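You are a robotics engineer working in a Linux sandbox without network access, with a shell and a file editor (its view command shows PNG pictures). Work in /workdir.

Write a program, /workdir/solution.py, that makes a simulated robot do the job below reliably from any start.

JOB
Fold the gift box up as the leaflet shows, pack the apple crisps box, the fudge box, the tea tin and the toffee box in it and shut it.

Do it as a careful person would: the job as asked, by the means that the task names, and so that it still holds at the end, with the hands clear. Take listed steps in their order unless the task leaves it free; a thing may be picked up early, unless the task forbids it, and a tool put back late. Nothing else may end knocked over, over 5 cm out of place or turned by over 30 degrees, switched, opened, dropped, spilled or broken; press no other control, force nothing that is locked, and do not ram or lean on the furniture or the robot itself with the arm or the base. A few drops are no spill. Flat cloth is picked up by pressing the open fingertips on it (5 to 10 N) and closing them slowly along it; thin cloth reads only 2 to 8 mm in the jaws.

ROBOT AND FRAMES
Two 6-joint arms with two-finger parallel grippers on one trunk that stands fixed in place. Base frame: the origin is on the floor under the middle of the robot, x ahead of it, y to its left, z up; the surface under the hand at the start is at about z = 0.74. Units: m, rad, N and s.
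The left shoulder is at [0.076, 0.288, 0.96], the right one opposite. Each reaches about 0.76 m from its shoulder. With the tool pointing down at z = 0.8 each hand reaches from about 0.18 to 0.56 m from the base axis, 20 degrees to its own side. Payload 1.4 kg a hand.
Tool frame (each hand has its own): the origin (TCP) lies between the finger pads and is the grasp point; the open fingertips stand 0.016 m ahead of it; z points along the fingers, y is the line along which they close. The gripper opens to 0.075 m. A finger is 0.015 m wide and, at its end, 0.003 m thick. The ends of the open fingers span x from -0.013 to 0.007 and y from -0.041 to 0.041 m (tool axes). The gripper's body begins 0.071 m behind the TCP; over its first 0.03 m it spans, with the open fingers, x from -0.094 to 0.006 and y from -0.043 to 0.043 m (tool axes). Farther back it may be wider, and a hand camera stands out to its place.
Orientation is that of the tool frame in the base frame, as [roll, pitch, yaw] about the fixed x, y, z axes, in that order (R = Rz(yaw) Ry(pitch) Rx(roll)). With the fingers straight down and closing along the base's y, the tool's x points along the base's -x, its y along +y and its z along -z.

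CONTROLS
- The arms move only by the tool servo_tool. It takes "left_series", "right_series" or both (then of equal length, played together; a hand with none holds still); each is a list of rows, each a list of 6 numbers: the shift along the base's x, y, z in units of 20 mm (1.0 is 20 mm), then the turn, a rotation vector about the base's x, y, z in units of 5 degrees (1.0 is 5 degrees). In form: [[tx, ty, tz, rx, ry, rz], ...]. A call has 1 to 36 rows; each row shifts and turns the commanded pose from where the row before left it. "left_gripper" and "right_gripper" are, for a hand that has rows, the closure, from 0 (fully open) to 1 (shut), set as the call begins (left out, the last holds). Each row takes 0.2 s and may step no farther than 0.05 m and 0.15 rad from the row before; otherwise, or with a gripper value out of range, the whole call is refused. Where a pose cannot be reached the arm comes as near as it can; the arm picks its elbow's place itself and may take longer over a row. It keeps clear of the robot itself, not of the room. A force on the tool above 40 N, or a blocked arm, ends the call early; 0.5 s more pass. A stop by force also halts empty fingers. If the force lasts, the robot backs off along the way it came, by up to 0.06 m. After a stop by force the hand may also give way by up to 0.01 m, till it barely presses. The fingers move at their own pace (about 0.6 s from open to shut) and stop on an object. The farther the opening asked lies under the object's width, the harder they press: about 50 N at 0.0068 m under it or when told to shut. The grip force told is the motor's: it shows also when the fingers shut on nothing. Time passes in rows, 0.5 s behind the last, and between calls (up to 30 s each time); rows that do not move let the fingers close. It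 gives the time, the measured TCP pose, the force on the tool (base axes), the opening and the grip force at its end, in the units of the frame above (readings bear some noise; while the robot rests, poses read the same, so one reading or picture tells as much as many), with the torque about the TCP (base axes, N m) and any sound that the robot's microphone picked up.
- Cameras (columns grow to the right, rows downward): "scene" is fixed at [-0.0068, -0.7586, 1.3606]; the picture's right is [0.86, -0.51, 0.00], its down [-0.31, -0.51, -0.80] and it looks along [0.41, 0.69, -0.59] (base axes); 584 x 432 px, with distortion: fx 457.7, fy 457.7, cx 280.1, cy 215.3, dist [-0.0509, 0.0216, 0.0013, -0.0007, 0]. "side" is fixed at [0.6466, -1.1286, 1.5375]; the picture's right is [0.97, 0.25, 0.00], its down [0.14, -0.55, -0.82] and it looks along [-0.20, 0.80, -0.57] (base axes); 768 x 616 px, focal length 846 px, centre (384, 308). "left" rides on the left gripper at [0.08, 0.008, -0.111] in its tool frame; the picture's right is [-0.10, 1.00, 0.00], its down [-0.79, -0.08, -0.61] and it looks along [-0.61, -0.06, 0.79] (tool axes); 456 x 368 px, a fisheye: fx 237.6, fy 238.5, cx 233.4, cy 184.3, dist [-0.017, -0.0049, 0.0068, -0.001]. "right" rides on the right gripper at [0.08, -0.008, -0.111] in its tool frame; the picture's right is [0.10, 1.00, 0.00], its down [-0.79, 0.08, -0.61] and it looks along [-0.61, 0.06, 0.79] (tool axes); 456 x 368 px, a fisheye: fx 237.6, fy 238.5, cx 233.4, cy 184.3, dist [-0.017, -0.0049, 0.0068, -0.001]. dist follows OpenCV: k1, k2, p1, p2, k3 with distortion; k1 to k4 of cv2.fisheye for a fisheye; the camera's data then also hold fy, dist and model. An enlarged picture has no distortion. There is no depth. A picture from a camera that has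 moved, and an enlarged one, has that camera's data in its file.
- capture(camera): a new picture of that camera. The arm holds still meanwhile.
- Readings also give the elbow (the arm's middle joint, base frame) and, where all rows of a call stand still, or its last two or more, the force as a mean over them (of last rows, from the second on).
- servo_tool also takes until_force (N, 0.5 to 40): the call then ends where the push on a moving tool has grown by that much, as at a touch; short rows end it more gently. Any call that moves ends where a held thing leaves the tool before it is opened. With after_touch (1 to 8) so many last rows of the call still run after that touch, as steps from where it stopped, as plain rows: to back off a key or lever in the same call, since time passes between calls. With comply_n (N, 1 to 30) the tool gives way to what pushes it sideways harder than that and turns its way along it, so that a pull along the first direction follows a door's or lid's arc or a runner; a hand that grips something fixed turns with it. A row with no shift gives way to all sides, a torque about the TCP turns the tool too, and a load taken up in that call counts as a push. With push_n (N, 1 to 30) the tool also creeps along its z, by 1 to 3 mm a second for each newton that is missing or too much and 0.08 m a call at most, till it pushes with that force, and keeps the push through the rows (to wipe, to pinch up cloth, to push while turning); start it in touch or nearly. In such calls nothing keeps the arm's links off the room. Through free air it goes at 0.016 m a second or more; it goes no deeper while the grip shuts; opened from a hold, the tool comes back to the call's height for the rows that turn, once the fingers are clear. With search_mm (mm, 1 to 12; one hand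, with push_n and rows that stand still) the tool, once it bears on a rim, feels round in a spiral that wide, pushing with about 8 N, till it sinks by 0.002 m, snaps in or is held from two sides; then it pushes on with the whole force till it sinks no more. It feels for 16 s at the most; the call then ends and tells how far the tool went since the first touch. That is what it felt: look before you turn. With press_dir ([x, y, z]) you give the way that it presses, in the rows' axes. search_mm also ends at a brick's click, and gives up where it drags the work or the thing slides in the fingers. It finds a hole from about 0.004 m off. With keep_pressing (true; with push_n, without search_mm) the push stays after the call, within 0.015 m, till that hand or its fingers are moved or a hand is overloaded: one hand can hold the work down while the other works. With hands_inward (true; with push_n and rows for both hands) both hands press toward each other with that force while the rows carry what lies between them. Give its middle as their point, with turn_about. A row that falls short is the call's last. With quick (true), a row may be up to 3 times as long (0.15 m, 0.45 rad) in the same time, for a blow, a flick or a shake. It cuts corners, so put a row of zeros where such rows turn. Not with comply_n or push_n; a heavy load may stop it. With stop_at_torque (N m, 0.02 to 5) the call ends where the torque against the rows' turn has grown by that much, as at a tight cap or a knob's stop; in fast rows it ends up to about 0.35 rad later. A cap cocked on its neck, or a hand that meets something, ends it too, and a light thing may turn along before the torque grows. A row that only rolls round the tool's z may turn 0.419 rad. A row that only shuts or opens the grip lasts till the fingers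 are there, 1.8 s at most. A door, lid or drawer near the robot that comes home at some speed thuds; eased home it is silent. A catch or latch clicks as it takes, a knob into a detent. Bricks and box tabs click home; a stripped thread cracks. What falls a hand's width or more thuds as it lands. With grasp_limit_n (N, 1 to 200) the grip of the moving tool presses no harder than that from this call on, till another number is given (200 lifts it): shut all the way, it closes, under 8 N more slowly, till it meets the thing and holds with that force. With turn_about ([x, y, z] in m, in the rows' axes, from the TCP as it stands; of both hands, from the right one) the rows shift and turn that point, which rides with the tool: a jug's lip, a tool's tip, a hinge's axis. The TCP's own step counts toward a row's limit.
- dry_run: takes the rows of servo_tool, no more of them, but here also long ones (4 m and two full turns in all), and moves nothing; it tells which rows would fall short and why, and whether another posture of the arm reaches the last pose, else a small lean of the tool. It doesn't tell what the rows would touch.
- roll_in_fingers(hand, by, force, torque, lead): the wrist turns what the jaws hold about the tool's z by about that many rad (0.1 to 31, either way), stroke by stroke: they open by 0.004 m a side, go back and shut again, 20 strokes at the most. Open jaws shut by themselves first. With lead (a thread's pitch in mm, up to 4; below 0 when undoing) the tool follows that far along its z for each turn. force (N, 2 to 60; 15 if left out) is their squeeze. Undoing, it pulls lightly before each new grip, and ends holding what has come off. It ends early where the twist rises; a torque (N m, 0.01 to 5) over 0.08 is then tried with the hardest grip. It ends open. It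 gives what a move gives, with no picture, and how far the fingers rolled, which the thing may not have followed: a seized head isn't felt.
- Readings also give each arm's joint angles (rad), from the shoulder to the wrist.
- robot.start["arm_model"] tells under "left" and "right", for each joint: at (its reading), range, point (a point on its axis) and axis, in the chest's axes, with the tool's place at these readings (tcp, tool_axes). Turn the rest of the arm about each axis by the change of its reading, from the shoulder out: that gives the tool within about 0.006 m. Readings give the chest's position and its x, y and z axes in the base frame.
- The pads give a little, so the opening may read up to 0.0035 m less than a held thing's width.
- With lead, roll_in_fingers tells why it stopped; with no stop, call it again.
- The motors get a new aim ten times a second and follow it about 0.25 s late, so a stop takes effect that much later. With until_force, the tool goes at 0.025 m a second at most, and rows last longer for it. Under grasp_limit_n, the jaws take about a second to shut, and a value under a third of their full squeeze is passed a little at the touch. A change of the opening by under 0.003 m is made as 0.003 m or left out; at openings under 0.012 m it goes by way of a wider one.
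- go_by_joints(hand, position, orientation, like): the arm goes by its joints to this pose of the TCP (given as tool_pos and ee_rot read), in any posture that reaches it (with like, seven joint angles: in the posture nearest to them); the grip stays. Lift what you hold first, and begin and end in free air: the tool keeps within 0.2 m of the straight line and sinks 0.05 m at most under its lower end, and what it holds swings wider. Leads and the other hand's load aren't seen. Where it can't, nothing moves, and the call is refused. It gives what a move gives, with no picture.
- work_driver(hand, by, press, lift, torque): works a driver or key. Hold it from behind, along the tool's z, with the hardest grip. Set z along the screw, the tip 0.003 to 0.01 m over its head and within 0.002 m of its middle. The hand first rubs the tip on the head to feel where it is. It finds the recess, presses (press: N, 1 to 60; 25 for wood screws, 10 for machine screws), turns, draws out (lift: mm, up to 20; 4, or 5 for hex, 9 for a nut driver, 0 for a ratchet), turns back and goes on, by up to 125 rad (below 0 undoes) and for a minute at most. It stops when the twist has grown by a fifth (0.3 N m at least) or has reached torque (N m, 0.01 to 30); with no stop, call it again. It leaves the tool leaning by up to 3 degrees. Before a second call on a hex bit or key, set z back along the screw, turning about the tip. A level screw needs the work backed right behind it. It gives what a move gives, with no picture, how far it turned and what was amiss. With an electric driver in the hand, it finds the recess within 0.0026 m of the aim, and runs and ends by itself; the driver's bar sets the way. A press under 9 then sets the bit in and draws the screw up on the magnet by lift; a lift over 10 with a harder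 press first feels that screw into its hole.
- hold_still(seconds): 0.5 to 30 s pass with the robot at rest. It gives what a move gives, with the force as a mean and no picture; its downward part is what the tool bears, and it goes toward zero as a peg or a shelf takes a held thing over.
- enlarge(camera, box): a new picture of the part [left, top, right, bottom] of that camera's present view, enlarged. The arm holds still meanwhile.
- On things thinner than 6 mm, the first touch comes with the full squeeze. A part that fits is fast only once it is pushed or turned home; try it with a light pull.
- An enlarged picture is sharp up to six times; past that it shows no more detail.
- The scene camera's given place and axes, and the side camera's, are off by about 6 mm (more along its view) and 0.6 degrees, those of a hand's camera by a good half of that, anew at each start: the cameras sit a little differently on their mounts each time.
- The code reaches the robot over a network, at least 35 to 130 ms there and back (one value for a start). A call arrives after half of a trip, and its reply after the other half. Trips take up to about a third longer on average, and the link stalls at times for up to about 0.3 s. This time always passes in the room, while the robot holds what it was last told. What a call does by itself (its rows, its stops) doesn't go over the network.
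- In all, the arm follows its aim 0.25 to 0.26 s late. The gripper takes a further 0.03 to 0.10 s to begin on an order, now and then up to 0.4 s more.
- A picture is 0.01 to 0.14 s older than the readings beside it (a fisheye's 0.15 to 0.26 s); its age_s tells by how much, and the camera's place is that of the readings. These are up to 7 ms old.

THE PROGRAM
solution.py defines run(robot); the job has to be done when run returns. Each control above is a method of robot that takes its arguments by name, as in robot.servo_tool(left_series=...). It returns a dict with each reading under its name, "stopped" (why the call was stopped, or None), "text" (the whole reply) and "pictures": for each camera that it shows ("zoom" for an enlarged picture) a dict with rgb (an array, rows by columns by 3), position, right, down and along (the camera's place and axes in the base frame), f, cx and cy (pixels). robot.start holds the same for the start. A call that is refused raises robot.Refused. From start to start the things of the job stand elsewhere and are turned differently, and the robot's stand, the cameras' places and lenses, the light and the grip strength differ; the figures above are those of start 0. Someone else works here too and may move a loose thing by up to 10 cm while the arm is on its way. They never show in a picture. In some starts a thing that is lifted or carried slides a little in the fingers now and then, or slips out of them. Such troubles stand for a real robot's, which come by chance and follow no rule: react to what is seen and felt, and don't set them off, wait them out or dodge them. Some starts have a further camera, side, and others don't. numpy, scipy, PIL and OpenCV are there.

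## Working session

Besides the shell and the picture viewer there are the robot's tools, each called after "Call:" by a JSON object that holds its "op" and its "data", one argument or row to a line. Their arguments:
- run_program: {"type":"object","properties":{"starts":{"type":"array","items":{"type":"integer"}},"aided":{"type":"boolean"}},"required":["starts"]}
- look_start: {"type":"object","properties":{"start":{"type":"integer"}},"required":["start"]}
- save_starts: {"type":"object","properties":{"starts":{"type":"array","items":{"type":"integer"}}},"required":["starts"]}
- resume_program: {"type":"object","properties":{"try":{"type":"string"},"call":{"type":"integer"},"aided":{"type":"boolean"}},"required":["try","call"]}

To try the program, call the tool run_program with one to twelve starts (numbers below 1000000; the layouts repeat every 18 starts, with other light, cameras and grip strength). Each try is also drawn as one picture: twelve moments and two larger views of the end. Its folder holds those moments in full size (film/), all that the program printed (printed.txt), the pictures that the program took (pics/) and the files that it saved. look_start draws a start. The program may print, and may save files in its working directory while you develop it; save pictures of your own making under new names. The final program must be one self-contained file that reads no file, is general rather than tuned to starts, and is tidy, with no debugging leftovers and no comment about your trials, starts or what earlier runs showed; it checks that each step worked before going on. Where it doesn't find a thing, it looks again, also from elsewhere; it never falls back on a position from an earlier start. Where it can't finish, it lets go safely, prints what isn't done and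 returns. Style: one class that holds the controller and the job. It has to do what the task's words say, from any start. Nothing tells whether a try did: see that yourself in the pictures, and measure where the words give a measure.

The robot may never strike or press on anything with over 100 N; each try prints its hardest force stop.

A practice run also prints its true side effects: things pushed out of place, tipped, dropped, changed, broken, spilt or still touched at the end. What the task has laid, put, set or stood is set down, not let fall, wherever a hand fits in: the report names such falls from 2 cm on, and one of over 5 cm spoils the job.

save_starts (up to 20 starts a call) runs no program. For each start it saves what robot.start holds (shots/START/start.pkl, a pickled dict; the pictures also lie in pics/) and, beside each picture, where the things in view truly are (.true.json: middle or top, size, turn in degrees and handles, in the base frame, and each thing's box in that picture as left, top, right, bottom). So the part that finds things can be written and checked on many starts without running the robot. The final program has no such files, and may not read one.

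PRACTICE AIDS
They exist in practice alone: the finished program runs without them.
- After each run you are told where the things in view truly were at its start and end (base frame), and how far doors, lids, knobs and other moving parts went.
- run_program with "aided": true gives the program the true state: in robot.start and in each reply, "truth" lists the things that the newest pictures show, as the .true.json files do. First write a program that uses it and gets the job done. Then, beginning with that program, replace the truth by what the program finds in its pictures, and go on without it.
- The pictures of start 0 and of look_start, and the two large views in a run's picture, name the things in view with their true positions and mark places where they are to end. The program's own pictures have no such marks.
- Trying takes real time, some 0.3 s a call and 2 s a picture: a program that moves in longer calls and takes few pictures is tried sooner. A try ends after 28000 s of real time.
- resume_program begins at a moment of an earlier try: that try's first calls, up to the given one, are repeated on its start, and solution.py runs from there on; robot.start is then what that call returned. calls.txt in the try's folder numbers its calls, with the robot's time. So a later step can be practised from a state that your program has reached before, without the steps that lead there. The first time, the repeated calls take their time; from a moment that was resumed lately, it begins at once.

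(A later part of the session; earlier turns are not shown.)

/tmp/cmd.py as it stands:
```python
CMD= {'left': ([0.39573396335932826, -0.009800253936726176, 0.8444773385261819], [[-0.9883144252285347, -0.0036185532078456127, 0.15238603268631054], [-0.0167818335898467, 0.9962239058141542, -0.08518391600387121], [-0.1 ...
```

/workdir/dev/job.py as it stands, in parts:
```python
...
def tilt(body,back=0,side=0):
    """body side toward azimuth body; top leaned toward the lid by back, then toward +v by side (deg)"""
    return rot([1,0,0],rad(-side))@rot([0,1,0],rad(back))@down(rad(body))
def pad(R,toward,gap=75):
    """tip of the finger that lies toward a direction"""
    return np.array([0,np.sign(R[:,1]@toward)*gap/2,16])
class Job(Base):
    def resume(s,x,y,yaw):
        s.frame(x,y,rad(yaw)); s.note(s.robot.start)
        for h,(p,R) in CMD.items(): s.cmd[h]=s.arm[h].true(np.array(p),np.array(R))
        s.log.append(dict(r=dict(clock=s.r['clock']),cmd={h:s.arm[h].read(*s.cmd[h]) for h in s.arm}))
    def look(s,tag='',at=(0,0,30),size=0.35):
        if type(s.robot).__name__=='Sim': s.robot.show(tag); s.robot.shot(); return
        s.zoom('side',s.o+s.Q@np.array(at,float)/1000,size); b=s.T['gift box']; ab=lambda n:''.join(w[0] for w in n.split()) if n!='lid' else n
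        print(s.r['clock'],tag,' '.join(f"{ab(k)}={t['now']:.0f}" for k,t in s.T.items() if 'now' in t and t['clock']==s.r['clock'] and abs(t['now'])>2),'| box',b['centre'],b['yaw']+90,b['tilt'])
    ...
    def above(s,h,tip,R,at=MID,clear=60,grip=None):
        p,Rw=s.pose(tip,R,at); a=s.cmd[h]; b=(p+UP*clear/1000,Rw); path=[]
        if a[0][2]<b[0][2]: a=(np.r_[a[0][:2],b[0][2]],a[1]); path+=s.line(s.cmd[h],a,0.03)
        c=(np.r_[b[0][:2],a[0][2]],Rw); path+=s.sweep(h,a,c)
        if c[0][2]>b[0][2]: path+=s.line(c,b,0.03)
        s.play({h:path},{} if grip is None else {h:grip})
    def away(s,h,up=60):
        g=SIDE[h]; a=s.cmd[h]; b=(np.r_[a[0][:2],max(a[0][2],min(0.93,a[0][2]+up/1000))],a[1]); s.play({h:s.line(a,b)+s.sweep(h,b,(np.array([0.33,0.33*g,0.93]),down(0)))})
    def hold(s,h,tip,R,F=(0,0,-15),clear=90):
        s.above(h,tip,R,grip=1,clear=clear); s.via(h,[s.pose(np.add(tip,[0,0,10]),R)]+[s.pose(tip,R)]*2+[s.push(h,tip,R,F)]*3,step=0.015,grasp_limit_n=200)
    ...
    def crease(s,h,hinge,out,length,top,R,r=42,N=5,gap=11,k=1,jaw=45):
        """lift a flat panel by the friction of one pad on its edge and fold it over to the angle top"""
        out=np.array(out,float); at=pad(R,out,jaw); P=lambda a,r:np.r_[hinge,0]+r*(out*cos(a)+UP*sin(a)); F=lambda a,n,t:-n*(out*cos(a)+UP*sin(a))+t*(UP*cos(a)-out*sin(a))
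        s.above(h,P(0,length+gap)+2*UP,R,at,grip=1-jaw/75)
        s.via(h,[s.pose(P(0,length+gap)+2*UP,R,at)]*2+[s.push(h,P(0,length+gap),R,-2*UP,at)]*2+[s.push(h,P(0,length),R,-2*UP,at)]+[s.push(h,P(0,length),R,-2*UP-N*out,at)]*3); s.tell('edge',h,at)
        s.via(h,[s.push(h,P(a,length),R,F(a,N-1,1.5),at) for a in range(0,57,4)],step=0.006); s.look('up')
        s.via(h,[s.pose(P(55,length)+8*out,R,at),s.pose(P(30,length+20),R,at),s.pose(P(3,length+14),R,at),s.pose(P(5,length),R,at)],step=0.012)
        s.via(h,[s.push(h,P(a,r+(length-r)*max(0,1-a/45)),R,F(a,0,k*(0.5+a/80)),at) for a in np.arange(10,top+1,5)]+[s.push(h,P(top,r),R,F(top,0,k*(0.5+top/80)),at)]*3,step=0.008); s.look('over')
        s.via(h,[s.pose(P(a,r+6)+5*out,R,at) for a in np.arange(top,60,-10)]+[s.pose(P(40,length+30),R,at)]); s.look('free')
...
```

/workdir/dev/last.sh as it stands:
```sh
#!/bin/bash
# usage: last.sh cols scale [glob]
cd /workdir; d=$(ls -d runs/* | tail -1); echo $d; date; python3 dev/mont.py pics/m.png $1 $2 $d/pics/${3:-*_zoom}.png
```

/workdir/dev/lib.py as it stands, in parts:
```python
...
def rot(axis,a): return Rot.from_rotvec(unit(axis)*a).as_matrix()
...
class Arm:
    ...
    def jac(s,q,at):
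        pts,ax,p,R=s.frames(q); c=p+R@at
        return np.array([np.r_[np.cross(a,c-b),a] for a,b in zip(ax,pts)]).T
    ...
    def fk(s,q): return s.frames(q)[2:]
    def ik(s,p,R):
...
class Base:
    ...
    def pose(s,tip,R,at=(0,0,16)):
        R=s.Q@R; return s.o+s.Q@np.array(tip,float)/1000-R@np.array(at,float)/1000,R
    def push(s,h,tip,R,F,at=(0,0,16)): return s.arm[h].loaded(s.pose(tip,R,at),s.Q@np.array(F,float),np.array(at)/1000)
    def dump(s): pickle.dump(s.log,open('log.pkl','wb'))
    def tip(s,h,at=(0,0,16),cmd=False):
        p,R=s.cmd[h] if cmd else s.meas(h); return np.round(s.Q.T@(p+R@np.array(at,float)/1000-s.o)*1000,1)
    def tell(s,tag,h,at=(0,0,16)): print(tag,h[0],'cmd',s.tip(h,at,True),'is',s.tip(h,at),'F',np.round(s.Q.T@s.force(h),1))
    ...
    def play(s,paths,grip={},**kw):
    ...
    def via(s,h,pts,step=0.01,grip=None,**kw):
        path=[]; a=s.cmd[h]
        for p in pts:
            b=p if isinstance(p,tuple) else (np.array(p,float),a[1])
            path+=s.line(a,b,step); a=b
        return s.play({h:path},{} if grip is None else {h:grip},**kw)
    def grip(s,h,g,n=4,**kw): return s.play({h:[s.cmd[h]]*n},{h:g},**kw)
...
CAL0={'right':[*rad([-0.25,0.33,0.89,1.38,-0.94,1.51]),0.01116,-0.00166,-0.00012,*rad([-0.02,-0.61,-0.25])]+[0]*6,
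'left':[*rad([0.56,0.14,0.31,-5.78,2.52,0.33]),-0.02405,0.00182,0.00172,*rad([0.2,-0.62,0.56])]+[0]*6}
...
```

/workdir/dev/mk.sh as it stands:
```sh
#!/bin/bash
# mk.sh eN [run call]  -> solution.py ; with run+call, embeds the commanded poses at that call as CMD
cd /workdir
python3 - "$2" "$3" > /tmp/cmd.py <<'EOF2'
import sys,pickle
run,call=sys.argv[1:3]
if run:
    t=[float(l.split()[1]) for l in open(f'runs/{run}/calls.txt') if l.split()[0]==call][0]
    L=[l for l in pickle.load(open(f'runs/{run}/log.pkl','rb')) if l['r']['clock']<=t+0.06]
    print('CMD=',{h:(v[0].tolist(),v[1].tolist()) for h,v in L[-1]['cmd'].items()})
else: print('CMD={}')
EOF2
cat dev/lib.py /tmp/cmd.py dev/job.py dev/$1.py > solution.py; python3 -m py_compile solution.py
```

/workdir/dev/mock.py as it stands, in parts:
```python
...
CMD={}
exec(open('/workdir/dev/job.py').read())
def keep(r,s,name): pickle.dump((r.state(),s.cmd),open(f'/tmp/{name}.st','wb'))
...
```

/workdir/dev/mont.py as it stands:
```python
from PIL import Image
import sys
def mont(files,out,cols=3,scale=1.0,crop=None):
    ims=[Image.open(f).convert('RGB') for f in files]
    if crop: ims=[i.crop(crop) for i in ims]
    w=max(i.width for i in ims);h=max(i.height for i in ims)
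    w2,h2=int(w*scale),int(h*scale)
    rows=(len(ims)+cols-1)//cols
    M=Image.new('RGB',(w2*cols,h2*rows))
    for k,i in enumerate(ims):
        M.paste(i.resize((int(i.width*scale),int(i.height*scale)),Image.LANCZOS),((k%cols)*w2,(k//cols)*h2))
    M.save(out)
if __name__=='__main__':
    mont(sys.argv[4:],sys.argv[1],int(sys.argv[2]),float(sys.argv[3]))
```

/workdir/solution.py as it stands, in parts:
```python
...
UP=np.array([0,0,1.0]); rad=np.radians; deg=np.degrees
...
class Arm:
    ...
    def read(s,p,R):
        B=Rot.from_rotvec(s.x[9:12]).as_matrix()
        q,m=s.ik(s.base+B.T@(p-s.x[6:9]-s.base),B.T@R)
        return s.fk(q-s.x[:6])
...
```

Call:
{"op": "resume_program", "data": {
  "try": "013_start0",
  "call": 60,
  "aided": true
}}

```text
start 0: the program ran to its end; ended at 171 s after 29 calls; force stops 0; side effects: gift box is still touched; picture: runs/016_start0/film.png
truly, at the start (base frame, m): gift box middle [0.342, -0.112, 0.741], turned -74.0 degrees; apple crisps box middle [0.467, 0.264, 0.755], turned 56.0 degrees; gift box inside top [0.346, -0.111, 0.743], turned -74.0 degrees; fudge box middle [0.469, 0.147, 0.753], turned 85.0 degrees; tea tin middle [0.338, -0.477, 0.756], turned -158.0 degrees; toffee box middle [0.572, -0.274, 0.752], turned 176.0 degrees; gift box left wall top middle [0.296, 0.052, 0.741], turned to 0.0 degrees (shut 90.0, open 0.0); gift box left inner wall middle [0.287, 0.085, 0.741], turned to 0.0 degrees (shut 90.0, open 0.0); gift box left outer wall middle [0.306, 0.018, 0.741], turned to 0.0 degrees (shut 90.0, open 0.0); gift box left back ear middle [0.396, 0.036, 0.741], turned to 0.0 degrees (shut 90.0, open 0.0); gift box left front ear middle [0.219, -0.014, 0.741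], turned to -0.0 degrees (shut 90.0, open 0.0); gift box right front ear middle [0.287, -0.259, 0.741], turned to -0.0 degrees (shut 90.0, open 0.0); gift box right outer wall middle [0.378, -0.242, 0.741], turned to 0.0 degrees (shut 90.0, open 0.0); gift box left lid wing middle [0.489, 0.049, 0.741], turned to 0.0 degrees (shut 90.0, open 0.0); gift box right wall top middle [0.387, -0.275, 0.741], turned to 0.0 degrees (shut 90.0, open 0.0); gift box back wall middle [0.431, -0.087, 0.741], turned to -0.0 degrees (shut 90.0, open 0.0)
truly, at the end (base frame, m): gift box middle [0.383, -0.098, 0.741], turned -83.0 degrees; apple crisps box middle [0.467, 0.264, 0.755], turned 56.0 degrees; gift box inside top [0.387, -0.098, 0.743], turned -83.0 degrees; fudge box middle [0.469, 0.147, 0.753], turned 85.0 degrees; tea tin middle [0.338, -0.477, 0.756], turned -158.0 degrees; toffee box middle [0.572, -0.274, 0.752], turned 176.0 degrees; gift box left outer wall middle [0.366, 0.035, 0.742], turned to 0.0 degrees (shut 90.0, open 0.0); gift box back wall middle [0.473, -0.087, 0.754], turned to 22.4 degrees (shut 90.0, open 0.0); gift box left back ear middle [0.448, 0.017, 0.778], turned to 77.1 degrees (shut 90.0, open 0.0); gift box front wall middle [0.291, -0.11, 0.741], turned to 0.0 degrees (shut 90.0, open 0.0); gift box right outer wall middle [0.401, -0.232, 0.741], turned to 0.0 degrees (shut 90.0, open 0.0); gift box right back ear middle [0.475, -0.189, 0.778], turned to 85.7 degrees (shut 90.0, open 0.0); gift box left wall top middle [0.361, 0.07, 0.742], turned to -0.0 degrees (shut 90.0, open 0.0); gift box left front ear middle [0.276, 0.016, 0.742], turned to 0.0 degrees (shut 90.0, open 0.0); gift box right front ear middle [0.309, -0.237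, 0.742], turned to 0.0 degrees (shut 90.0, open 0.0); gift box right wall top middle [0.405, -0.267, 0.742], turned to 0.0 degrees (shut 90.0, open 0.0)
truly, parts that move: gift box left wall top turns from 90 (shut) to 0 (open) degrees: 0 at the start, 0 to 0 on the way, -0 at the end; gift box left inner wall turns from 90 (shut) to 0 (open) degrees: 0 at the start, 0 to 0 on the way, -0 at the end; gift box left outer wall turns from 90 (shut) to 0 (open) degrees: 0 at the start, 0 to 0 on the way, 0 at the end; gift box left back ear turns from 90 (shut) to 0 (open) degrees: 0 at the start, 0 to 77.1 on the way, 77.1 at the end; gift box left front ear turns from 90 (shut) to 0 (open) degrees: -0 at the start, -0 to -0 on the way, 0 at the end; gift box right front ear turns from 90 (shut) to 0 (open) degrees: -0 at the start, -0 to -0 on the way, 0 at the end; gift box right outer wall turns from 90 (shut) to 0 (open) degrees: 0 at the start, 0 to 0 on the way, 0 at the end; gift box left lid wing turns from 90 (shut) to 0 (open) degrees: 0 at the start, 0 to 0 on the way, 0 at the end
free r cmd [100.5 -52.   34. ] is [102.1 -52.8  39.3] F [-0.1  0.   1.2]
f0 r cmd [100.5 -52.   26. ] is [101.7 -53.   30.8] F [-0.9 -0.1  0.7]
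f1 r cmd [ 98.3 -53.1  22.7] is [100.1 -53.2  27.4] F [0.1 0.3 1. ]
f2 r cmd [ 96.  -54.3  19.4] is [ 98.6 -53.8  24.4] F [-1.6 -0.6  0.4]
f3 r cmd [ 93.8 -55.5  16.2] is [ 97.9 -54.2  22.6] F [-1.3  1.   0.9]
f4 r cmd [ 91.5 -56.6  13. ] is [ 97.  -55.1  19.9] F [-0.4 -0.2  1. ]
150.2  lbe=77 rbe=86 bw=24 | box [0.383, -0.098, 0.741] 7.0 0
f6 r cmd [ 86.8 -58.9   6.7] is [ 96.2 -56.3  15.8] F [0.4 0.6 1.3]
f8 r cmd [ 82.  -61.3   0.5] is [ 94.2 -57.   11.2] F [0.6 1.2 2.3]
152.4  lbe=77 rbe=86 bw=15 | box [0.383, -0.098, 0.741] 7.0 0
f6 r cmd [ 86.8 -58.9   6.7] is [ 91.5 -56.7  12.5] F [-2.1 -0.   0.7]
f4 r cmd [ 91.5 -56.6  13. ] is [ 91.5 -56.7  14.3] F [0.5 0.6 0.4]
154.4  lbe=77 rbe=86 bw=19 | box [0.383, -0.098, 0.741] 7.0 0
f2 r cmd [ 96.  -54.3  19.4] is [ 94.4 -54.2  18.1] F [-4.1 -0.4 -0.7]
f0 r cmd [100.5 -52.   26. ] is [ 98.6 -52.5  24.5] F [-0.4  0.1 -0.1]
158.1 free lbe=77 rbe=86 bw=22 | box [0.383, -0.098, 0.741] 7.0 0
dn6 r cmd [-134.   -52.4   -6.1] is [-133.6  -52.6    2.7] F [-0.2  0.2  7.6]
    lean [-1.5  0.2]
in0 r cmd [-124.1  -53.7   -3.3] is [-132.5  -54.6    4.7] F [-3.2  0.3  7. ]
    lean [-3.2 -0.1]
in r cmd [-36.1 -31.1   9. ] is [-59.3 -40.    4.6] F [-3.8 -2.3 -0.6]
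    lean [10.5  2.4]
168.2 in lbe=77 rbe=86 bw=22 | box [0.383, -0.098, 0.741] 7.0 0
up r cmd [-34.5 -35.6  37.8] is [-37.2 -34.4  36.2] F [ 0.8  0.6 -2.1]
    lean [14.5  3.4]
170.6 up lbe=77 rbe=86 bw=22 | box [0.383, -0.098, 0.741] 7.0 0
```

```bash
cd /workdir; cat > dev/e10.py <<'EOF'
def run(robot,cal=CAL0):
    s=Job(robot,cal); s.resume(.383,-.099,7.4); h='right'
    H=([10,45,4],tilt(0,side=22)); s.away('right'); s.hold('left',*H,F=(0,0,-28)); first=True
    for lean,N,side,yaw,dz in((8,5,0,0,3),(8,2.5,0,0,3),(8,8,0,0,3),(16,5,0,0,3),(28,5,0,0,3),(8,5,6,8,3),(8,5,-6,-8,3),(8,5,6,-8,3),(8,5,-6,8,3),(8,5,0,0,8)):
        R=tilt(90+yaw,back=-lean,side=side); at=pad(R,[-1,0,0],55); P=lambda u,z=0:[u,-55,z]
        if first: s.above(h,P(-134,2),R,at,grip=1-55/75); first=False
        s.via(h,[s.pose(P(-136,20),R,at),s.pose(P(-134,2),R,at)]+[s.push(h,P(-134),R,[0,0,-6],at)]*2+[s.push(h,P(-124),R,[0,0,-3],at)]*2+[s.push(h,P(-122),R,[n,0,-3.5],at) for n in np.linspace(0,N,5)]+[s.push(h,P(-122),R,[N,0,-3],at)],step=0.015)
        a=s.tip(h,at)
        s.via(h,[s.push(h,P(-121+z*z/125,z),R,[N,0,min(1,z/3)],at) for z in range(0,17,dz)],step=0.02)
        print(lean,N,side,yaw,dz,a,s.tip(h,at)); s.look('',P(-120,8),0.07)
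        s.via(h,[s.pose(P(-125,20),R,at)],step=0.03)
    s.dump()
EOF
bash dev/mk.sh e10 013_start0 60
```

```text
(no output)
```

Call:
{"op": "resume_program", "data": {
  "try": "013_start0",
  "call": 60,
  "aided": true
}}

```text
start 0: the program ran to its end; ended at 208 s after 45 calls; force stops 0; side effects: gift box is still touched; picture: runs/017_start0/film.png
truly, at the start (base frame, m): gift box middle [0.342, -0.112, 0.741], turned -74.0 degrees; apple crisps box middle [0.467, 0.264, 0.755], turned 56.0 degrees; gift box inside top [0.346, -0.111, 0.743], turned -74.0 degrees; fudge box middle [0.469, 0.147, 0.753], turned 85.0 degrees; tea tin middle [0.338, -0.477, 0.756], turned -158.0 degrees; toffee box middle [0.572, -0.274, 0.752], turned 176.0 degrees; gift box left wall top middle [0.296, 0.052, 0.741], turned to 0.0 degrees (shut 90.0, open 0.0); gift box left inner wall middle [0.287, 0.085, 0.741], turned to 0.0 degrees (shut 90.0, open 0.0); gift box left outer wall middle [0.306, 0.018, 0.741], turned to 0.0 degrees (shut 90.0, open 0.0); gift box left back ear middle [0.396, 0.036, 0.741], turned to 0.0 degrees (shut 90.0, open 0.0); gift box left front ear middle [0.219, -0.014, 0.741], turned to -0.0 degrees (shut 90.0, open 0.0); gift box right front ear middle [0.287, -0.259, 0.741], turned to -0.0 degrees (shut 90.0, open 0.0); gift box right outer wall middle [0.378, -0.242, 0.741], turned to 0.0 degrees (shut 90.0, open 0.0); gift box left lid wing middle [0.489, 0.049, 0.741], turned to 0.0 degrees (shut 90.0, open 0.0); gift box right wall top middle [0.387, -0.275, 0.741], turned to 0.0 degrees (shut 90.0, open 0.0); gift box back wall middle [0.431, -0.087, 0.741], turned to -0.0 degrees (shut 90.0,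 open 0.0)
truly, at the end (base frame, m): gift box middle [0.387, -0.098, 0.741], turned -81.0 degrees; apple crisps box middle [0.467, 0.264, 0.755], turned 56.0 degrees; gift box inside top [0.391, -0.097, 0.743], turned -81.0 degrees; fudge box middle [0.469, 0.147, 0.753], turned 85.0 degrees; tea tin middle [0.338, -0.477, 0.756], turned -158.0 degrees; toffee box middle [0.572, -0.274, 0.752], turned 176.0 degrees; gift box front wall middle [0.295, -0.112, 0.742], turned to 0.6 degrees (shut 90.0, open 0.0); gift box left outer wall middle [0.366, 0.036, 0.742], turned to 0.0 degrees (shut 90.0, open 0.0); gift box right front ear middle [0.316, -0.238, 0.742], turned to 0.0 degrees (shut 90.0, open 0.0); gift box left back ear middle [0.444, 0.019, 0.78], turned to 76.7 degrees (shut 90.0, open 0.0); gift box back wall middle [0.475, -0.084, 0.757], turned to 30.1 degrees (shut 90.0, open 0.0); gift box left wall top middle [0.36, 0.07, 0.742], turned to -0.0 degrees (shut 90.0, open 0.0); gift box left front ear middle [0.276, 0.014, 0.742], turned to 0.0 degrees (shut 90.0, open 0.0); gift box right outer wall middle [0.408, -0.231, 0.742], turned to 0.1 degrees (shut 90.0, open 0.0); gift box left inner wall middle [0.355, 0.104, 0.742], turned to -0.0 degrees (shut 90.0, open 0.0); gift box right wall top middle [0.413, -0.266, 0.742], turned to -0.0 degrees (shut 90.0, open 0.0)
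truly, parts that move: gift box left wall top turns from 90 (shut) to 0 (open) degrees: 0 at the start, 0 to 0 on the way, -0 at the end; gift box left inner wall turns from 90 (shut) to 0 (open) degrees: 0 at the start, 0 to 0 on the way, -0 at the end; gift box left outer wall turns from 90 (shut) to 0 (open) degrees: 0 at the start, 0 to 0 on the way, 0 at the end; gift box left back ear turns from 90 (shut) to 0 (open) degrees: 0 at the start, 0 to 77.1 on the way, 76.7 at the end; gift box left front ear turns from 90 (shut) to 0 (open) degrees: -0 at the start, -0 to -0 on the way, 0 at the end; gift box right front ear turns from 90 (shut) to 0 (open) degrees: -0 at the start, -0 to -0 on the way, 0 at the end; gift box right outer wall turns from 90 (shut) to 0 (open) degrees: 0 at the start, 0 to 0.1 on the way, 0.1 at the end; gift box left lid wing turns from 90 (shut) to 0 (open) degrees: 0 at the start, 0 to 0 on the way, 0 at the end
8 5 0 0 3 [-119.5  -55.4    0.4] [-80.9 -41.4  25.4]
149.1  lbe=77 rbe=86 bw=30 | box [0.383, -0.099, 0.741] 8.0 0
8 2.5 0 0 3 [-121.8  -54.7   -0.3] [-99.7 -47.5  19. ]
155.2  lbe=77 bw=30 | box [0.383, -0.099, 0.741] 8.0 0
8 8 0 0 3 [-117.9  -54.8    0.5] [-55.6 -35.4  33.5]
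161.9  lbe=77 rbe=86 bw=30 | box [0.387, -0.098, 0.741] 9.0 0
16 5 0 0 3 [-115.4  -53.2    1.3] [-81.6 -41.3  29. ]
168.6  lbe=77 bw=30 | box [0.387, -0.098, 0.741] 9.0 0
tamed right 169.7 17
28 5 0 0 3 [-146.5  -57.2    1.5] [-88.4 -41.8  30.2]
175.2  lbe=77 bw=30 | box [0.387, -0.098, 0.741] 9.0 0
8 5 6 8 3 [-115.1  -51.1    0.9] [-83.5 -42.5  22.9]
181.9  lbe=77 bw=30 | box [0.387, -0.098, 0.741] 9.0 0
8 5 -6 -8 3 [-115.9  -55.9    0.7] [-76.6 -42.7  25.9]
188.6  lbe=77 rbe=86 bw=30 | box [0.387, -0.098, 0.741] 9.0 0
8 5 6 -8 3 [-116.3  -51.1    0.8] [-83.2 -42.6  22.2]
195.0  lbe=77 bw=30 | box [0.387, -0.098, 0.741] 9.0 0
8 5 -6 8 3 [-115.   -54.7    1.6] [-77.2 -41.7  27.9]
201.4  lbe=77 rbe=86 bw=30 | box [0.387, -0.098, 0.741] 9.0 0
8 5 0 0 8 [-115.   -53.6    1.3] [-80.  -41.3  28. ]
207.1  lbe=77 rbe=86 bw=30 | box [0.387, -0.098, 0.741] 9.0 0
```

```bash
cd /workdir; cat > dev/e11.py <<'EOF'
def run(robot,cal=CAL0):
    s=Job(robot,cal); s.resume(.383,-.099,7.4); h='right'
    H=([0,20,4],tilt(0,back=-5,side=18)); s.away('right'); s.hold('left',*H,F=(0,0,-28)); first=True
    for lean,N,top in((9,2,25),(9,3.5,25),(9,5,25),(20,3.5,25),(40,3.5,25),(9,5,50)):
        R=tilt(0,back=-5,side=-lean); at=pad(R,[0,-1,0],45); P=lambda w,z=0:[0,-w,z]
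        if first: s.above(h,P(246,2),R,at,grip=1-45/75); first=False
        s.via(h,[s.pose(P(250,20),R,at),s.pose(P(246,2),R,at)]+[s.push(h,P(246),R,[0,0,-6],at)]*2+[s.push(h,P(235),R,[0,0,-3],at)]*2+[s.push(h,P(233),R,[0,n,-3.5],at) for n in np.linspace(0,N,4)]+[s.push(h,P(233),R,[0,N,-3],at)],step=0.015)
        a=s.tip(h,at)
        s.via(h,[s.push(h,P(233-z*z/200,z),R,[0,N,min(.5,z/3)],at) for z in range(0,top+1,5)],step=0.02)
        print(lean,N,a,s.tip(h,at)); s.look('',P(180,8),0.2)
        s.via(h,[s.pose(P(250,top),R,at)],step=0.03)
    s.look('',P(180,8),0.2)
    s.dump()
EOF
bash dev/mk.sh e11 013_start0 60
```

```text
(no output)
```

Call:
{"op": "resume_program", "data": {
  "try": "013_start0",
  "call": 60,
  "aided": true
}}

```text
start 0: the program ran to its end; ended at 180 s after 30 calls; force stops 0; side effects: gift box is still touched; picture: runs/018_start0/film.png
truly, at the start (base frame, m): gift box middle [0.342, -0.112, 0.741], turned -74.0 degrees; apple crisps box middle [0.467, 0.264, 0.755], turned 56.0 degrees; gift box inside top [0.346, -0.111, 0.743], turned -74.0 degrees; fudge box middle [0.469, 0.147, 0.753], turned 85.0 degrees; tea tin middle [0.338, -0.477, 0.756], turned -158.0 degrees; toffee box middle [0.572, -0.274, 0.752], turned 176.0 degrees; gift box left wall top middle [0.296, 0.052, 0.741], turned to 0.0 degrees (shut 90.0, open 0.0); gift box left inner wall middle [0.287, 0.085, 0.741], turned to 0.0 degrees (shut 90.0, open 0.0); gift box left outer wall middle [0.306, 0.018, 0.741], turned to 0.0 degrees (shut 90.0, open 0.0); gift box left back ear middle [0.396, 0.036, 0.741], turned to 0.0 degrees (shut 90.0, open 0.0); gift box left front ear middle [0.219, -0.014, 0.741], turned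 to -0.0 degrees (shut 90.0, open 0.0); gift box right front ear middle [0.287, -0.259, 0.741], turned to -0.0 degrees (shut 90.0, open 0.0); gift box right outer wall middle [0.378, -0.242, 0.741], turned to 0.0 degrees (shut 90.0, open 0.0); gift box left lid wing middle [0.489, 0.049, 0.741], turned to 0.0 degrees (shut 90.0, open 0.0); gift box right wall top middle [0.387, -0.275, 0.741], turned to 0.0 degrees (shut 90.0, open 0.0); gift box back wall middle [0.431, -0.087, 0.741], turned to -0.0 degrees (shut 90.0, open 0.0)
truly, at the end (base frame, m): gift box middle [0.383, -0.099, 0.741], turned -83.0 degrees; apple crisps box middle [0.467, 0.264, 0.755], turned 56.0 degrees; gift box inside top [0.387, -0.098, 0.743], turned -83.0 degrees; fudge box middle [0.469, 0.147, 0.753], turned 85.0 degrees; tea tin middle [0.338, -0.477, 0.756], turned -158.0 degrees; toffee box middle [0.572, -0.274, 0.752], turned 176.0 degrees; gift box right inner wall middle [0.41, -0.301, 0.742], turned to -0.7 degrees (shut 90.0, open 0.0); gift box back wall middle [0.471, -0.087, 0.757], turned to 30.0 degrees (shut 90.0, open 0.0); gift box right wall top middle [0.405, -0.267, 0.742], turned to -0.6 degrees (shut 90.0, open 0.0); gift box front wall middle [0.291, -0.111, 0.742], turned to 0.0 degrees (shut 90.0, open 0.0); gift box left outer wall middle [0.366, 0.035, 0.742], turned to 0.0 degrees (shut 90.0, open 0.0); gift box left back ear middle [0.443, 0.016, 0.78], turned to 77.1 degrees (shut 90.0, open 0.0); gift box right outer wall middle [0.401, -0.232, 0.742], turned to 0.7 degrees (shut 90.0, open 0.0); gift box left front ear middle [0.276, 0.016, 0.742], turned to 0.0 degrees (shut 90.0, open 0.0); gift box left wall top middle [0.361, 0.07, 0.742],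 turned to -0.0 degrees (shut 90.0, open 0.0); gift box right back ear middle [0.47, -0.19, 0.78], turned to 85.7 degrees (shut 90.0, open 0.0)
truly, parts that move: gift box left wall top turns from 90 (shut) to 0 (open) degrees: 0 at the start, 0 to 0 on the way, -0 at the end; gift box left inner wall turns from 90 (shut) to 0 (open) degrees: 0 at the start, 0 to 0 on the way, 0 at the end; gift box left outer wall turns from 90 (shut) to 0 (open) degrees: 0 at the start, 0 to 0 on the way, 0 at the end; gift box left back ear turns from 90 (shut) to 0 (open) degrees: 0 at the start, 0 to 77.1 on the way, 77.1 at the end; gift box left front ear turns from 90 (shut) to 0 (open) degrees: -0 at the start, -0 to -0 on the way, 0 at the end; gift box right front ear turns from 90 (shut) to 0 (open) degrees: -0 at the start, -0 to -0 on the way, 0 at the end; gift box right outer wall turns from 90 (shut) to 0 (open) degrees: 0 at the start, 0 to 12.8 on the way, 0.7 at the end; gift box left lid wing turns from 90 (shut) to 0 (open) degrees: 0 at the start, 0 to 0 on the way, 0 at the end
9 2 [  -0.1 -235.9   -0.2] [  -0.4 -231.2   24.5]
146.8  lbe=77 rbe=86 row=7 bw=30 rwt=4 riw=4 | box [0.383, -0.099, 0.741] 7.0 0
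9 3.5 [   0.2 -232.6   -0.3] [   0.2 -229.8   25. ]
152.7  lbe=77 rbe=86 row=6 bw=30 rwt=5 riw=5 | box [0.383, -0.099, 0.741] 7.0 0
9 5 [  -2.2 -231.9   -0.3] [  -2.2 -228.7   26.3]
158.6  lbe=77 rbe=86 row=6 bw=30 rwt=7 riw=6 | box [0.383, -0.099, 0.741] 7.0 0
20 3.5 [  -1.3 -232.8    0.4] [  -1.6 -229.2   26.9]
164.6  lbe=77 rbe=86 row=6 bw=30 rwt=6 riw=5 | box [0.383, -0.099, 0.741] 7.0 0
40 3.5 [   4.1 -232.7    1.3] [  -5.7 -214.6   30.1]
171.3  lbe=77 rbe=86 bw=30 | box [0.383, -0.099, 0.741] 7.0 0
9 5 [  -0.  -231.9   -0.4] [   0.1 -216.8   52.9]
178.9  lbe=77 rbe=86 row=13 bw=30 rwt=14 riw=13 | box [0.383, -0.099, 0.741] 7.0 0
180.0  lbe=77 rbe=86 bw=30 | box [0.383, -0.099, 0.741] 7.0 0
```

```bash
cd /workdir
cat > dev/e12.py <<'EOF'
def run(robot,cal=CAL0):
    s=Job(robot,cal); s.resume(.383,-.099,7.4); h='right'; g=-1; back=-10
    H=([-10,-45*g,4],tilt(0,back=back,side=-18*g)); s.away(h); s.hold('left',*H,F=(0,0,-24))
    s.crease(h,[-3,171*g],[0,g,0],62.5,145,tilt(0,back=back,side=9*g)); s.crease(h,[-12,103*g],[0,g,0],69,85,tilt(0,back=back,side=15*g),r=45,gap=25,k=1.7,jaw=75)
    s.dump()
EOF
python3 - <<'EOF'
import re
t=open('/workdir/dev/job.py').read()
t=t.replace("[s.pose(P(0,length+gap)+2*UP,R,at)]*2+[s.push(h,P(0,length+gap),R,-2*UP,at)]*2+[s.push(h,P(0,length),R,-2*UP,at)]+[s.push(h,P(0,length),R,-2*UP-N*out,at)]*3)","[s.pose(P(0,length+gap)+2*UP,R,at)]+[s.push(h,P(0,length+gap),R,-6*UP,at)]*2+[s.push(h,P(0,length+1),R,-3*UP,at)]*2+[s.push(h,P(0,length),R,-3.5*UP-n*out,at) for n in(N/3,N*2/3,N,N)],step=0.015)")
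open('/workdir/dev/job.py','w').write(t)
EOF
bash dev/mk.sh e12 013_start0 60; grep -c "N/3" solution.py
```

```text
1
```

Call:
{"op": "resume_program", "data": {
  "try": "013_start0",
  "call": 60,
  "aided": true
}}

```text
start 0: the program ran to its end; ended at 182 s after 22 calls; force stops 0; side effects: gift box is still touched; picture: runs/019_start0/film.png
truly, at the start (base frame, m): gift box middle [0.342, -0.112, 0.741], turned -74.0 degrees; apple crisps box middle [0.467, 0.264, 0.755], turned 56.0 degrees; gift box inside top [0.346, -0.111, 0.743], turned -74.0 degrees; fudge box middle [0.469, 0.147, 0.753], turned 85.0 degrees; tea tin middle [0.338, -0.477, 0.756], turned -158.0 degrees; toffee box middle [0.572, -0.274, 0.752], turned 176.0 degrees; gift box left wall top middle [0.296, 0.052, 0.741], turned to 0.0 degrees (shut 90.0, open 0.0); gift box left inner wall middle [0.287, 0.085, 0.741], turned to 0.0 degrees (shut 90.0, open 0.0); gift box left outer wall middle [0.306, 0.018, 0.741], turned to 0.0 degrees (shut 90.0, open 0.0); gift box left back ear middle [0.396, 0.036, 0.741], turned to 0.0 degrees (shut 90.0, open 0.0); gift box left front ear middle [0.219, -0.014, 0.741], turned to -0.0 degrees (shut 90.0, open 0.0); gift box right front ear middle [0.287, -0.259, 0.741], turned to -0.0 degrees (shut 90.0, open 0.0); gift box right outer wall middle [0.378, -0.242, 0.741], turned to 0.0 degrees (shut 90.0, open 0.0); gift box left lid wing middle [0.489, 0.049, 0.741], turned to 0.0 degrees (shut 90.0, open 0.0); gift box right wall top middle [0.387, -0.275, 0.741], turned to 0.0 degrees (shut 90.0, open 0.0); gift box back wall middle [0.431, -0.087, 0.741], turned to -0.0 degrees (shut 90.0, open 0.0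)
truly, at the end (base frame, m): gift box middle [0.383, -0.099, 0.741], turned -83.0 degrees; apple crisps box middle [0.467, 0.264, 0.755], turned 56.0 degrees; gift box inside top [0.387, -0.098, 0.743], turned -83.0 degrees; fudge box middle [0.469, 0.147, 0.753], turned 85.0 degrees; tea tin middle [0.338, -0.477, 0.756], turned -158.0 degrees; toffee box middle [0.572, -0.274, 0.752], turned 176.0 degrees; gift box left outer wall middle [0.366, 0.035, 0.742], turned to 0.0 degrees (shut 90.0, open 0.0); gift box right outer wall middle [0.401, -0.233, 0.741], turned to -0.0 degrees (shut 90.0, open 0.0); gift box right wall top middle [0.405, -0.267, 0.742], turned to 3.7 degrees (shut 90.0, open 0.0); gift box front wall middle [0.291, -0.111, 0.742], turned to 0.0 degrees (shut 90.0, open 0.0); gift box right inner wall middle [0.41, -0.301, 0.743], turned to -1.0 degrees (shut 90.0, open 0.0); gift box left back ear middle [0.443, 0.016, 0.78], turned to 77.1 degrees (shut 90.0, open 0.0); gift box right back ear middle [0.47, -0.19, 0.78], turned to 85.7 degrees (shut 90.0, open 0.0); gift box left front ear middle [0.276, 0.016, 0.742], turned to 0.0 degrees (shut 90.0, open 0.0); gift box back wall middle [0.471, -0.087, 0.757], turned to 30.0 degrees (shut 90.0, open 0.0); gift box right front ear middle [0.309, -0.237, 0.742], turned to 0.0 degrees (shut 90.0, open 0.0)
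truly, parts that move: gift box left wall top turns from 90 (shut) to 0 (open) degrees: 0 at the start, 0 to 0 on the way, -0 at the end; gift box left inner wall turns from 90 (shut) to 0 (open) degrees: 0 at the start, 0 to 0 on the way, 0 at the end; gift box left outer wall turns from 90 (shut) to 0 (open) degrees: 0 at the start, 0 to 0 on the way, 0 at the end; gift box left back ear turns from 90 (shut) to 0 (open) degrees: 0 at the start, 0 to 164.6 on the way, 77.1 at the end; gift box left front ear turns from 90 (shut) to 0 (open) degrees: -0 at the start, -0 to -0 on the way, 0 at the end; gift box right front ear turns from 90 (shut) to 0 (open) degrees: -0 at the start, -0 to -0 on the way, 0 at the end; gift box right outer wall turns from 90 (shut) to 0 (open) degrees: 0 at the start, 0 to 5.8 on the way, -0 at the end; gift box left lid wing turns from 90 (shut) to 0 (open) degrees: 0 at the start, 0 to 0 on the way, 0 at the end
edge r cmd [ -15.8 -205.6   -6.5] is [  -4.9 -232.4    0.3] F [ 1.3 -6.3  3.9]
148.7 up lbe=77 row=6 bw=30 rwt=20 riw=15 | box [0.383, -0.099, 0.741] 7.0 0
158.8 over lbe=77 rbe=86 bw=30 rwt=4 | box [0.383, -0.099, 0.741] 7.0 0
162.3 free lbe=77 rbe=86 bw=30 rwt=4 | box [0.383, -0.099, 0.741] 7.0 0
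edge r cmd [ -22.  -147.2   -4.2] is [ -13.2 -153.9    3.6] F [-0.6 -1.   2.7]
171.2 up lbe=77 rbe=86 bw=30 rwt=4 | box [0.383, -0.099, 0.741] 7.0 0
178.8 over lbe=77 rbe=86 bw=30 rwt=4 | box [0.383, -0.099, 0.741] 7.0 0
181.5 free lbe=77 rbe=86 bw=30 rwt=4 | box [0.383, -0.099, 0.741] 7.0 0
```

```bash
cd /workdir; bash dev/last.sh 3 0.6
```

```text
runs/019_start0
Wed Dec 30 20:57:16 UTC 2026
```

View /workdir/pics/m.png

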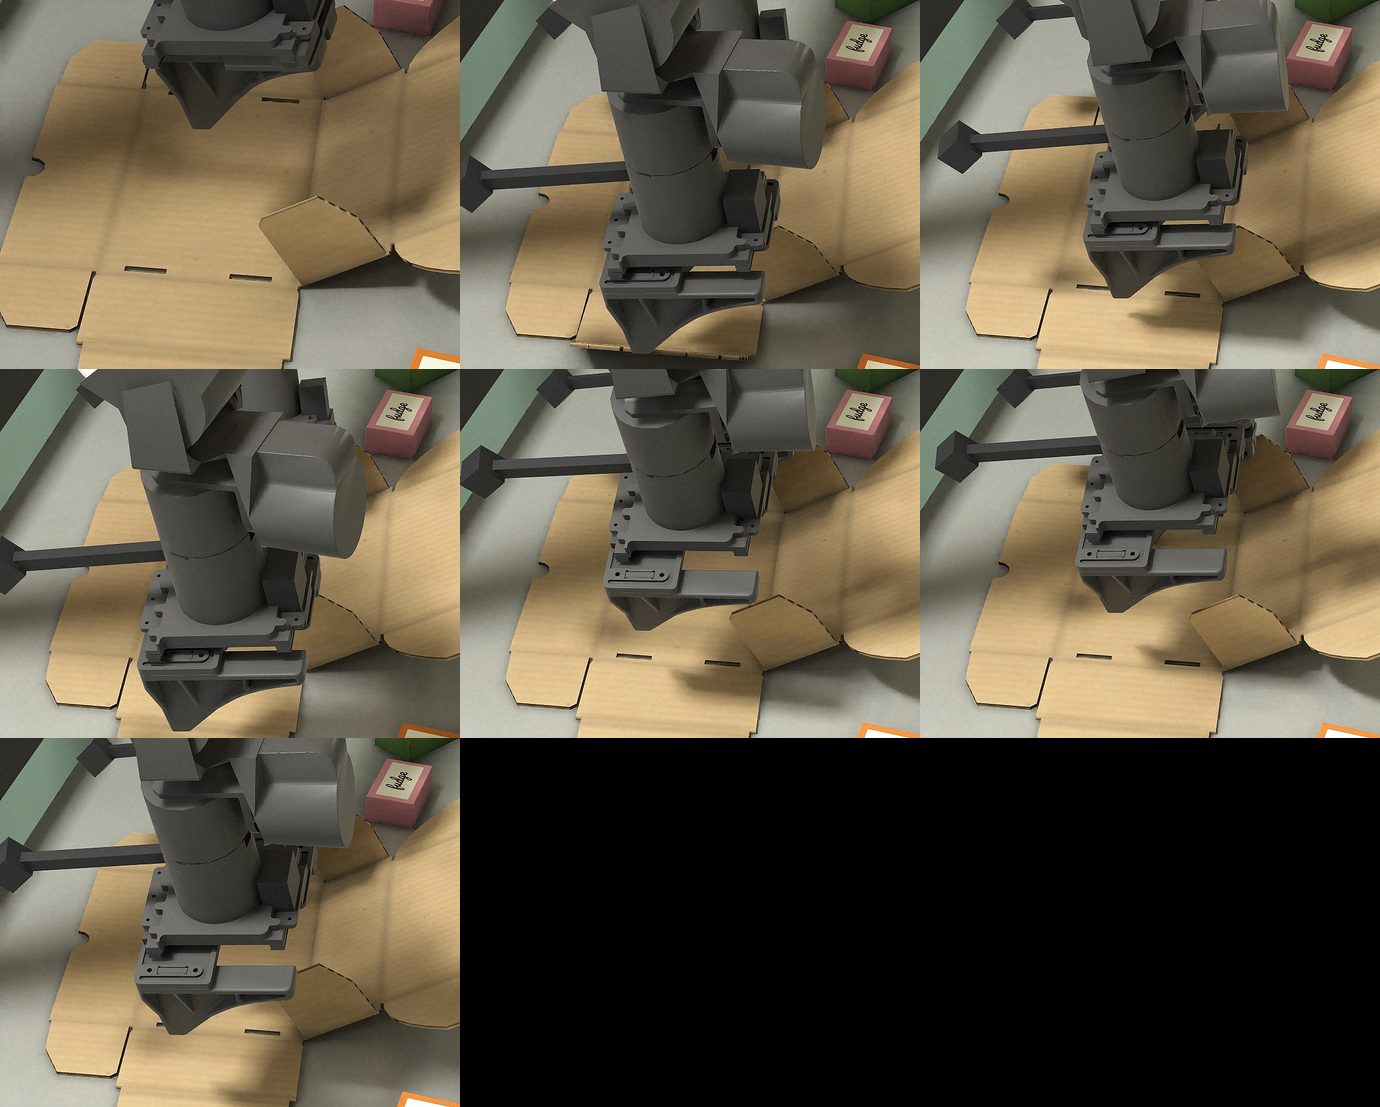

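```bash
cd /workdir
cat >> dev/job.py <<'EOF'
    def push2(s,h,tip,R,at,loads):
        A=s.arm[h]; q=A.ik(*s.pose(tip,R,at))[0]
        return A.fk(q+sum(A.jac(q,np.array(a)/1000)[:3].T@(s.Q@np.array(F,float)) for F,a in loads)/A.K)
    def pry(s,h,edge,out,body,top=32,N=12,press=22,back=0,side=0):
        """one fingertip anchors the blank beyond the crease, the other squeezes the panel's edge and the hand rocks it up"""
        out=np.array(out,float); ax=np.cross(out,UP); R=lambda a:rot(ax,rad(a))@tilt(body,back,side); far=lambda w:pad(R(0),-out,w); near=lambda w:pad(R(0),out,w)
        P=np.r_[edge,3]-70*out; w=70
        s.above(h,P,R(-2.3),far(75),grip=0)
        s.via(h,[s.pose(P+5*UP,R(-2.3),far(75))]+[s.push2(h,P,R(-2.3),far(75),[(-f*UP,far(75)),(-5*UP,near(75))]) for f in(5,12,press,press)],step=0.015); s.tell('down',h,near(75))
        s.play({h:[s.push2(h,P,R(-2.3),far(w),[(-press*UP,far(w)),(-4*UP,near(w))])]*6},{h:1},grasp_limit_n=N); print('open',s.r[h+'_opening']); s.look('grip',P+40*out,0.15)
        for a0,a1 in((-2,top/2),(top/2,top)):
            s.via(h,[s.push2(h,P,R(a),far(w),[(-press*UP,far(w)),(2*UP,near(w))]) for a in np.linspace(a0,a1,6)]); print('open',s.r[h+'_opening']); s.look('pry',P+40*out,0.15)
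        s.grip(h,0,n=2); s.via(h,[s.pose(P+2*UP,R(top),far(75)),s.pose(P+60*UP,R(top),far(75))],step=0.02); s.look('free',P+40*out,0.15)
EOF
cat > dev/e13.py <<'EOF'
def run(robot,cal=CAL0):
    s=Job(robot,cal); s.resume(.383,-.099,7.4); s.away('left')
    s.pry('right',[-123.5,-45],[-1,0,0],90)
    s.dump()
EOF
bash dev/mk.sh e13 013_start0 60
```

```text
(no output)
```

Call:
{"op": "resume_program", "data": {
  "try": "013_start0",
  "call": 60,
  "aided": true
}}

```text
start 0: the program ran to its end; ended at 151 s after 13 calls; force stops 0; side effects: none; picture: runs/020_start0/film.png
truly, at the start (base frame, m): gift box middle [0.342, -0.112, 0.741], turned -74.0 degrees; apple crisps box middle [0.467, 0.264, 0.755], turned 56.0 degrees; gift box inside top [0.346, -0.111, 0.743], turned -74.0 degrees; fudge box middle [0.469, 0.147, 0.753], turned 85.0 degrees; tea tin middle [0.338, -0.477, 0.756], turned -158.0 degrees; toffee box middle [0.572, -0.274, 0.752], turned 176.0 degrees; gift box left wall top middle [0.296, 0.052, 0.741], turned to 0.0 degrees (shut 90.0, open 0.0); gift box left inner wall middle [0.287, 0.085, 0.741], turned to 0.0 degrees (shut 90.0, open 0.0); gift box left outer wall middle [0.306, 0.018, 0.741], turned to 0.0 degrees (shut 90.0, open 0.0); gift box left back ear middle [0.396, 0.036, 0.741], turned to 0.0 degrees (shut 90.0, open 0.0); gift box left front ear middle [0.219, -0.014, 0.741], turned to -0.0 degrees (shut 90.0, open 0.0); gift box right front ear middle [0.287, -0.259, 0.741], turned to -0.0 degrees (shut 90.0, open 0.0); gift box right outer wall middle [0.378, -0.242, 0.741], turned to 0.0 degrees (shut 90.0, open 0.0); gift box left lid wing middle [0.489, 0.049, 0.741], turned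 to 0.0 degrees (shut 90.0, open 0.0); gift box right wall top middle [0.387, -0.275, 0.741], turned to 0.0 degrees (shut 90.0, open 0.0); gift box back wall middle [0.431, -0.087, 0.741], turned to -0.0 degrees (shut 90.0, open 0.0)
truly, at the end (base frame, m): gift box middle [0.38, -0.098, 0.742], turned -82.0 degrees; apple crisps box middle [0.467, 0.264, 0.755], turned 56.0 degrees; gift box inside top [0.384, -0.098, 0.743], turned -82.0 degrees; fudge box middle [0.469, 0.147, 0.753], turned 85.0 degrees; tea tin middle [0.338, -0.477, 0.756], turned -158.0 degrees; toffee box middle [0.572, -0.274, 0.752], turned 176.0 degrees; gift box front wall middle [0.288, -0.111, 0.742], turned to 0.0 degrees (shut 90.0, open 0.0); gift box right front ear middle [0.307, -0.237, 0.742], turned to 0.0 degrees (shut 90.0, open 0.0); gift box right outer wall middle [0.398, -0.232, 0.742], turned to 0.0 degrees (shut 90.0, open 0.0); gift box right back ear middle [0.467, -0.189, 0.78], turned to 85.7 degrees (shut 90.0, open 0.0); gift box right wall top middle [0.403, -0.267, 0.742], turned to -0.0 degrees (shut 90.0, open 0.0); gift box back wall middle [0.468, -0.086, 0.757], turned to 29.5 degrees (shut 90.0, open 0.0); gift box left front ear middle [0.271, 0.015, 0.742], turned to 0.0 degrees (shut 90.0, open 0.0); gift box right inner wall middle [0.408, -0.301, 0.742], turned to -0.0 degrees (shut 90.0, open 0.0); gift box left outer wall middle [0.361, 0.035, 0.742], turned to 0.1 degrees (shut 90.0, open 0.0); gift box left back ear middle [0.439, 0.017, 0.78], turned to 77.1 degrees (shut 90.0, open 0.0)
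truly, parts that move: gift box left wall top turns from 90 (shut) to 0 (open) degrees: 0 at the start, 0 to 0 on the way, 0 at the end; gift box left inner wall turns from 90 (shut) to 0 (open) degrees: 0 at the start, 0 to 0 on the way, 0 at the end; gift box left outer wall turns from 90 (shut) to 0 (open) degrees: 0 at the start, 0 to 0.1 on the way, 0.1 at the end; gift box left back ear turns from 90 (shut) to 0 (open) degrees: 0 at the start, 0 to 77.1 on the way, 77.1 at the end; gift box left front ear turns from 90 (shut) to 0 (open) degrees: -0 at the start, -0 to -0 on the way, 0 at the end; gift box right front ear turns from 90 (shut) to 0 (open) degrees: -0 at the start, -0 to -0 on the way, 0 at the end; gift box right outer wall turns from 90 (shut) to 0 (open) degrees: 0 at the start, 0 to 0 on the way, 0 at the end; gift box left lid wing turns from 90 (shut) to 0 (open) degrees: 0 at the start, 0 to 0 on the way, 0 at the end
down r cmd [-184.5  -47.   -20.5] is [-135.9  -40.9    1.4] F [-0.8  0.5 25. ]
open 0.05
143.3 grip lbe=77 rbe=86 bw=30 | box [0.381, -0.098, 0.742] 7.0 0
open 0.0232
145.3 pry lbe=77 rbe=86 bw=30 | box [0.379, -0.098, 0.742] 7.0 0
open 0.0
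147.2 pry lbe=77 rbe=86 bw=30 | box [0.375, -0.098, 0.742] 7.0 0
150.6 free lbe=77 rbe=86 bw=30 | box [0.38, -0.098, 0.742] 8.0 0
```

```bash
cd /workdir; bash dev/last.sh 3 0.6
```

```text
runs/020_start0
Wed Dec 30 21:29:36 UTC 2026
```

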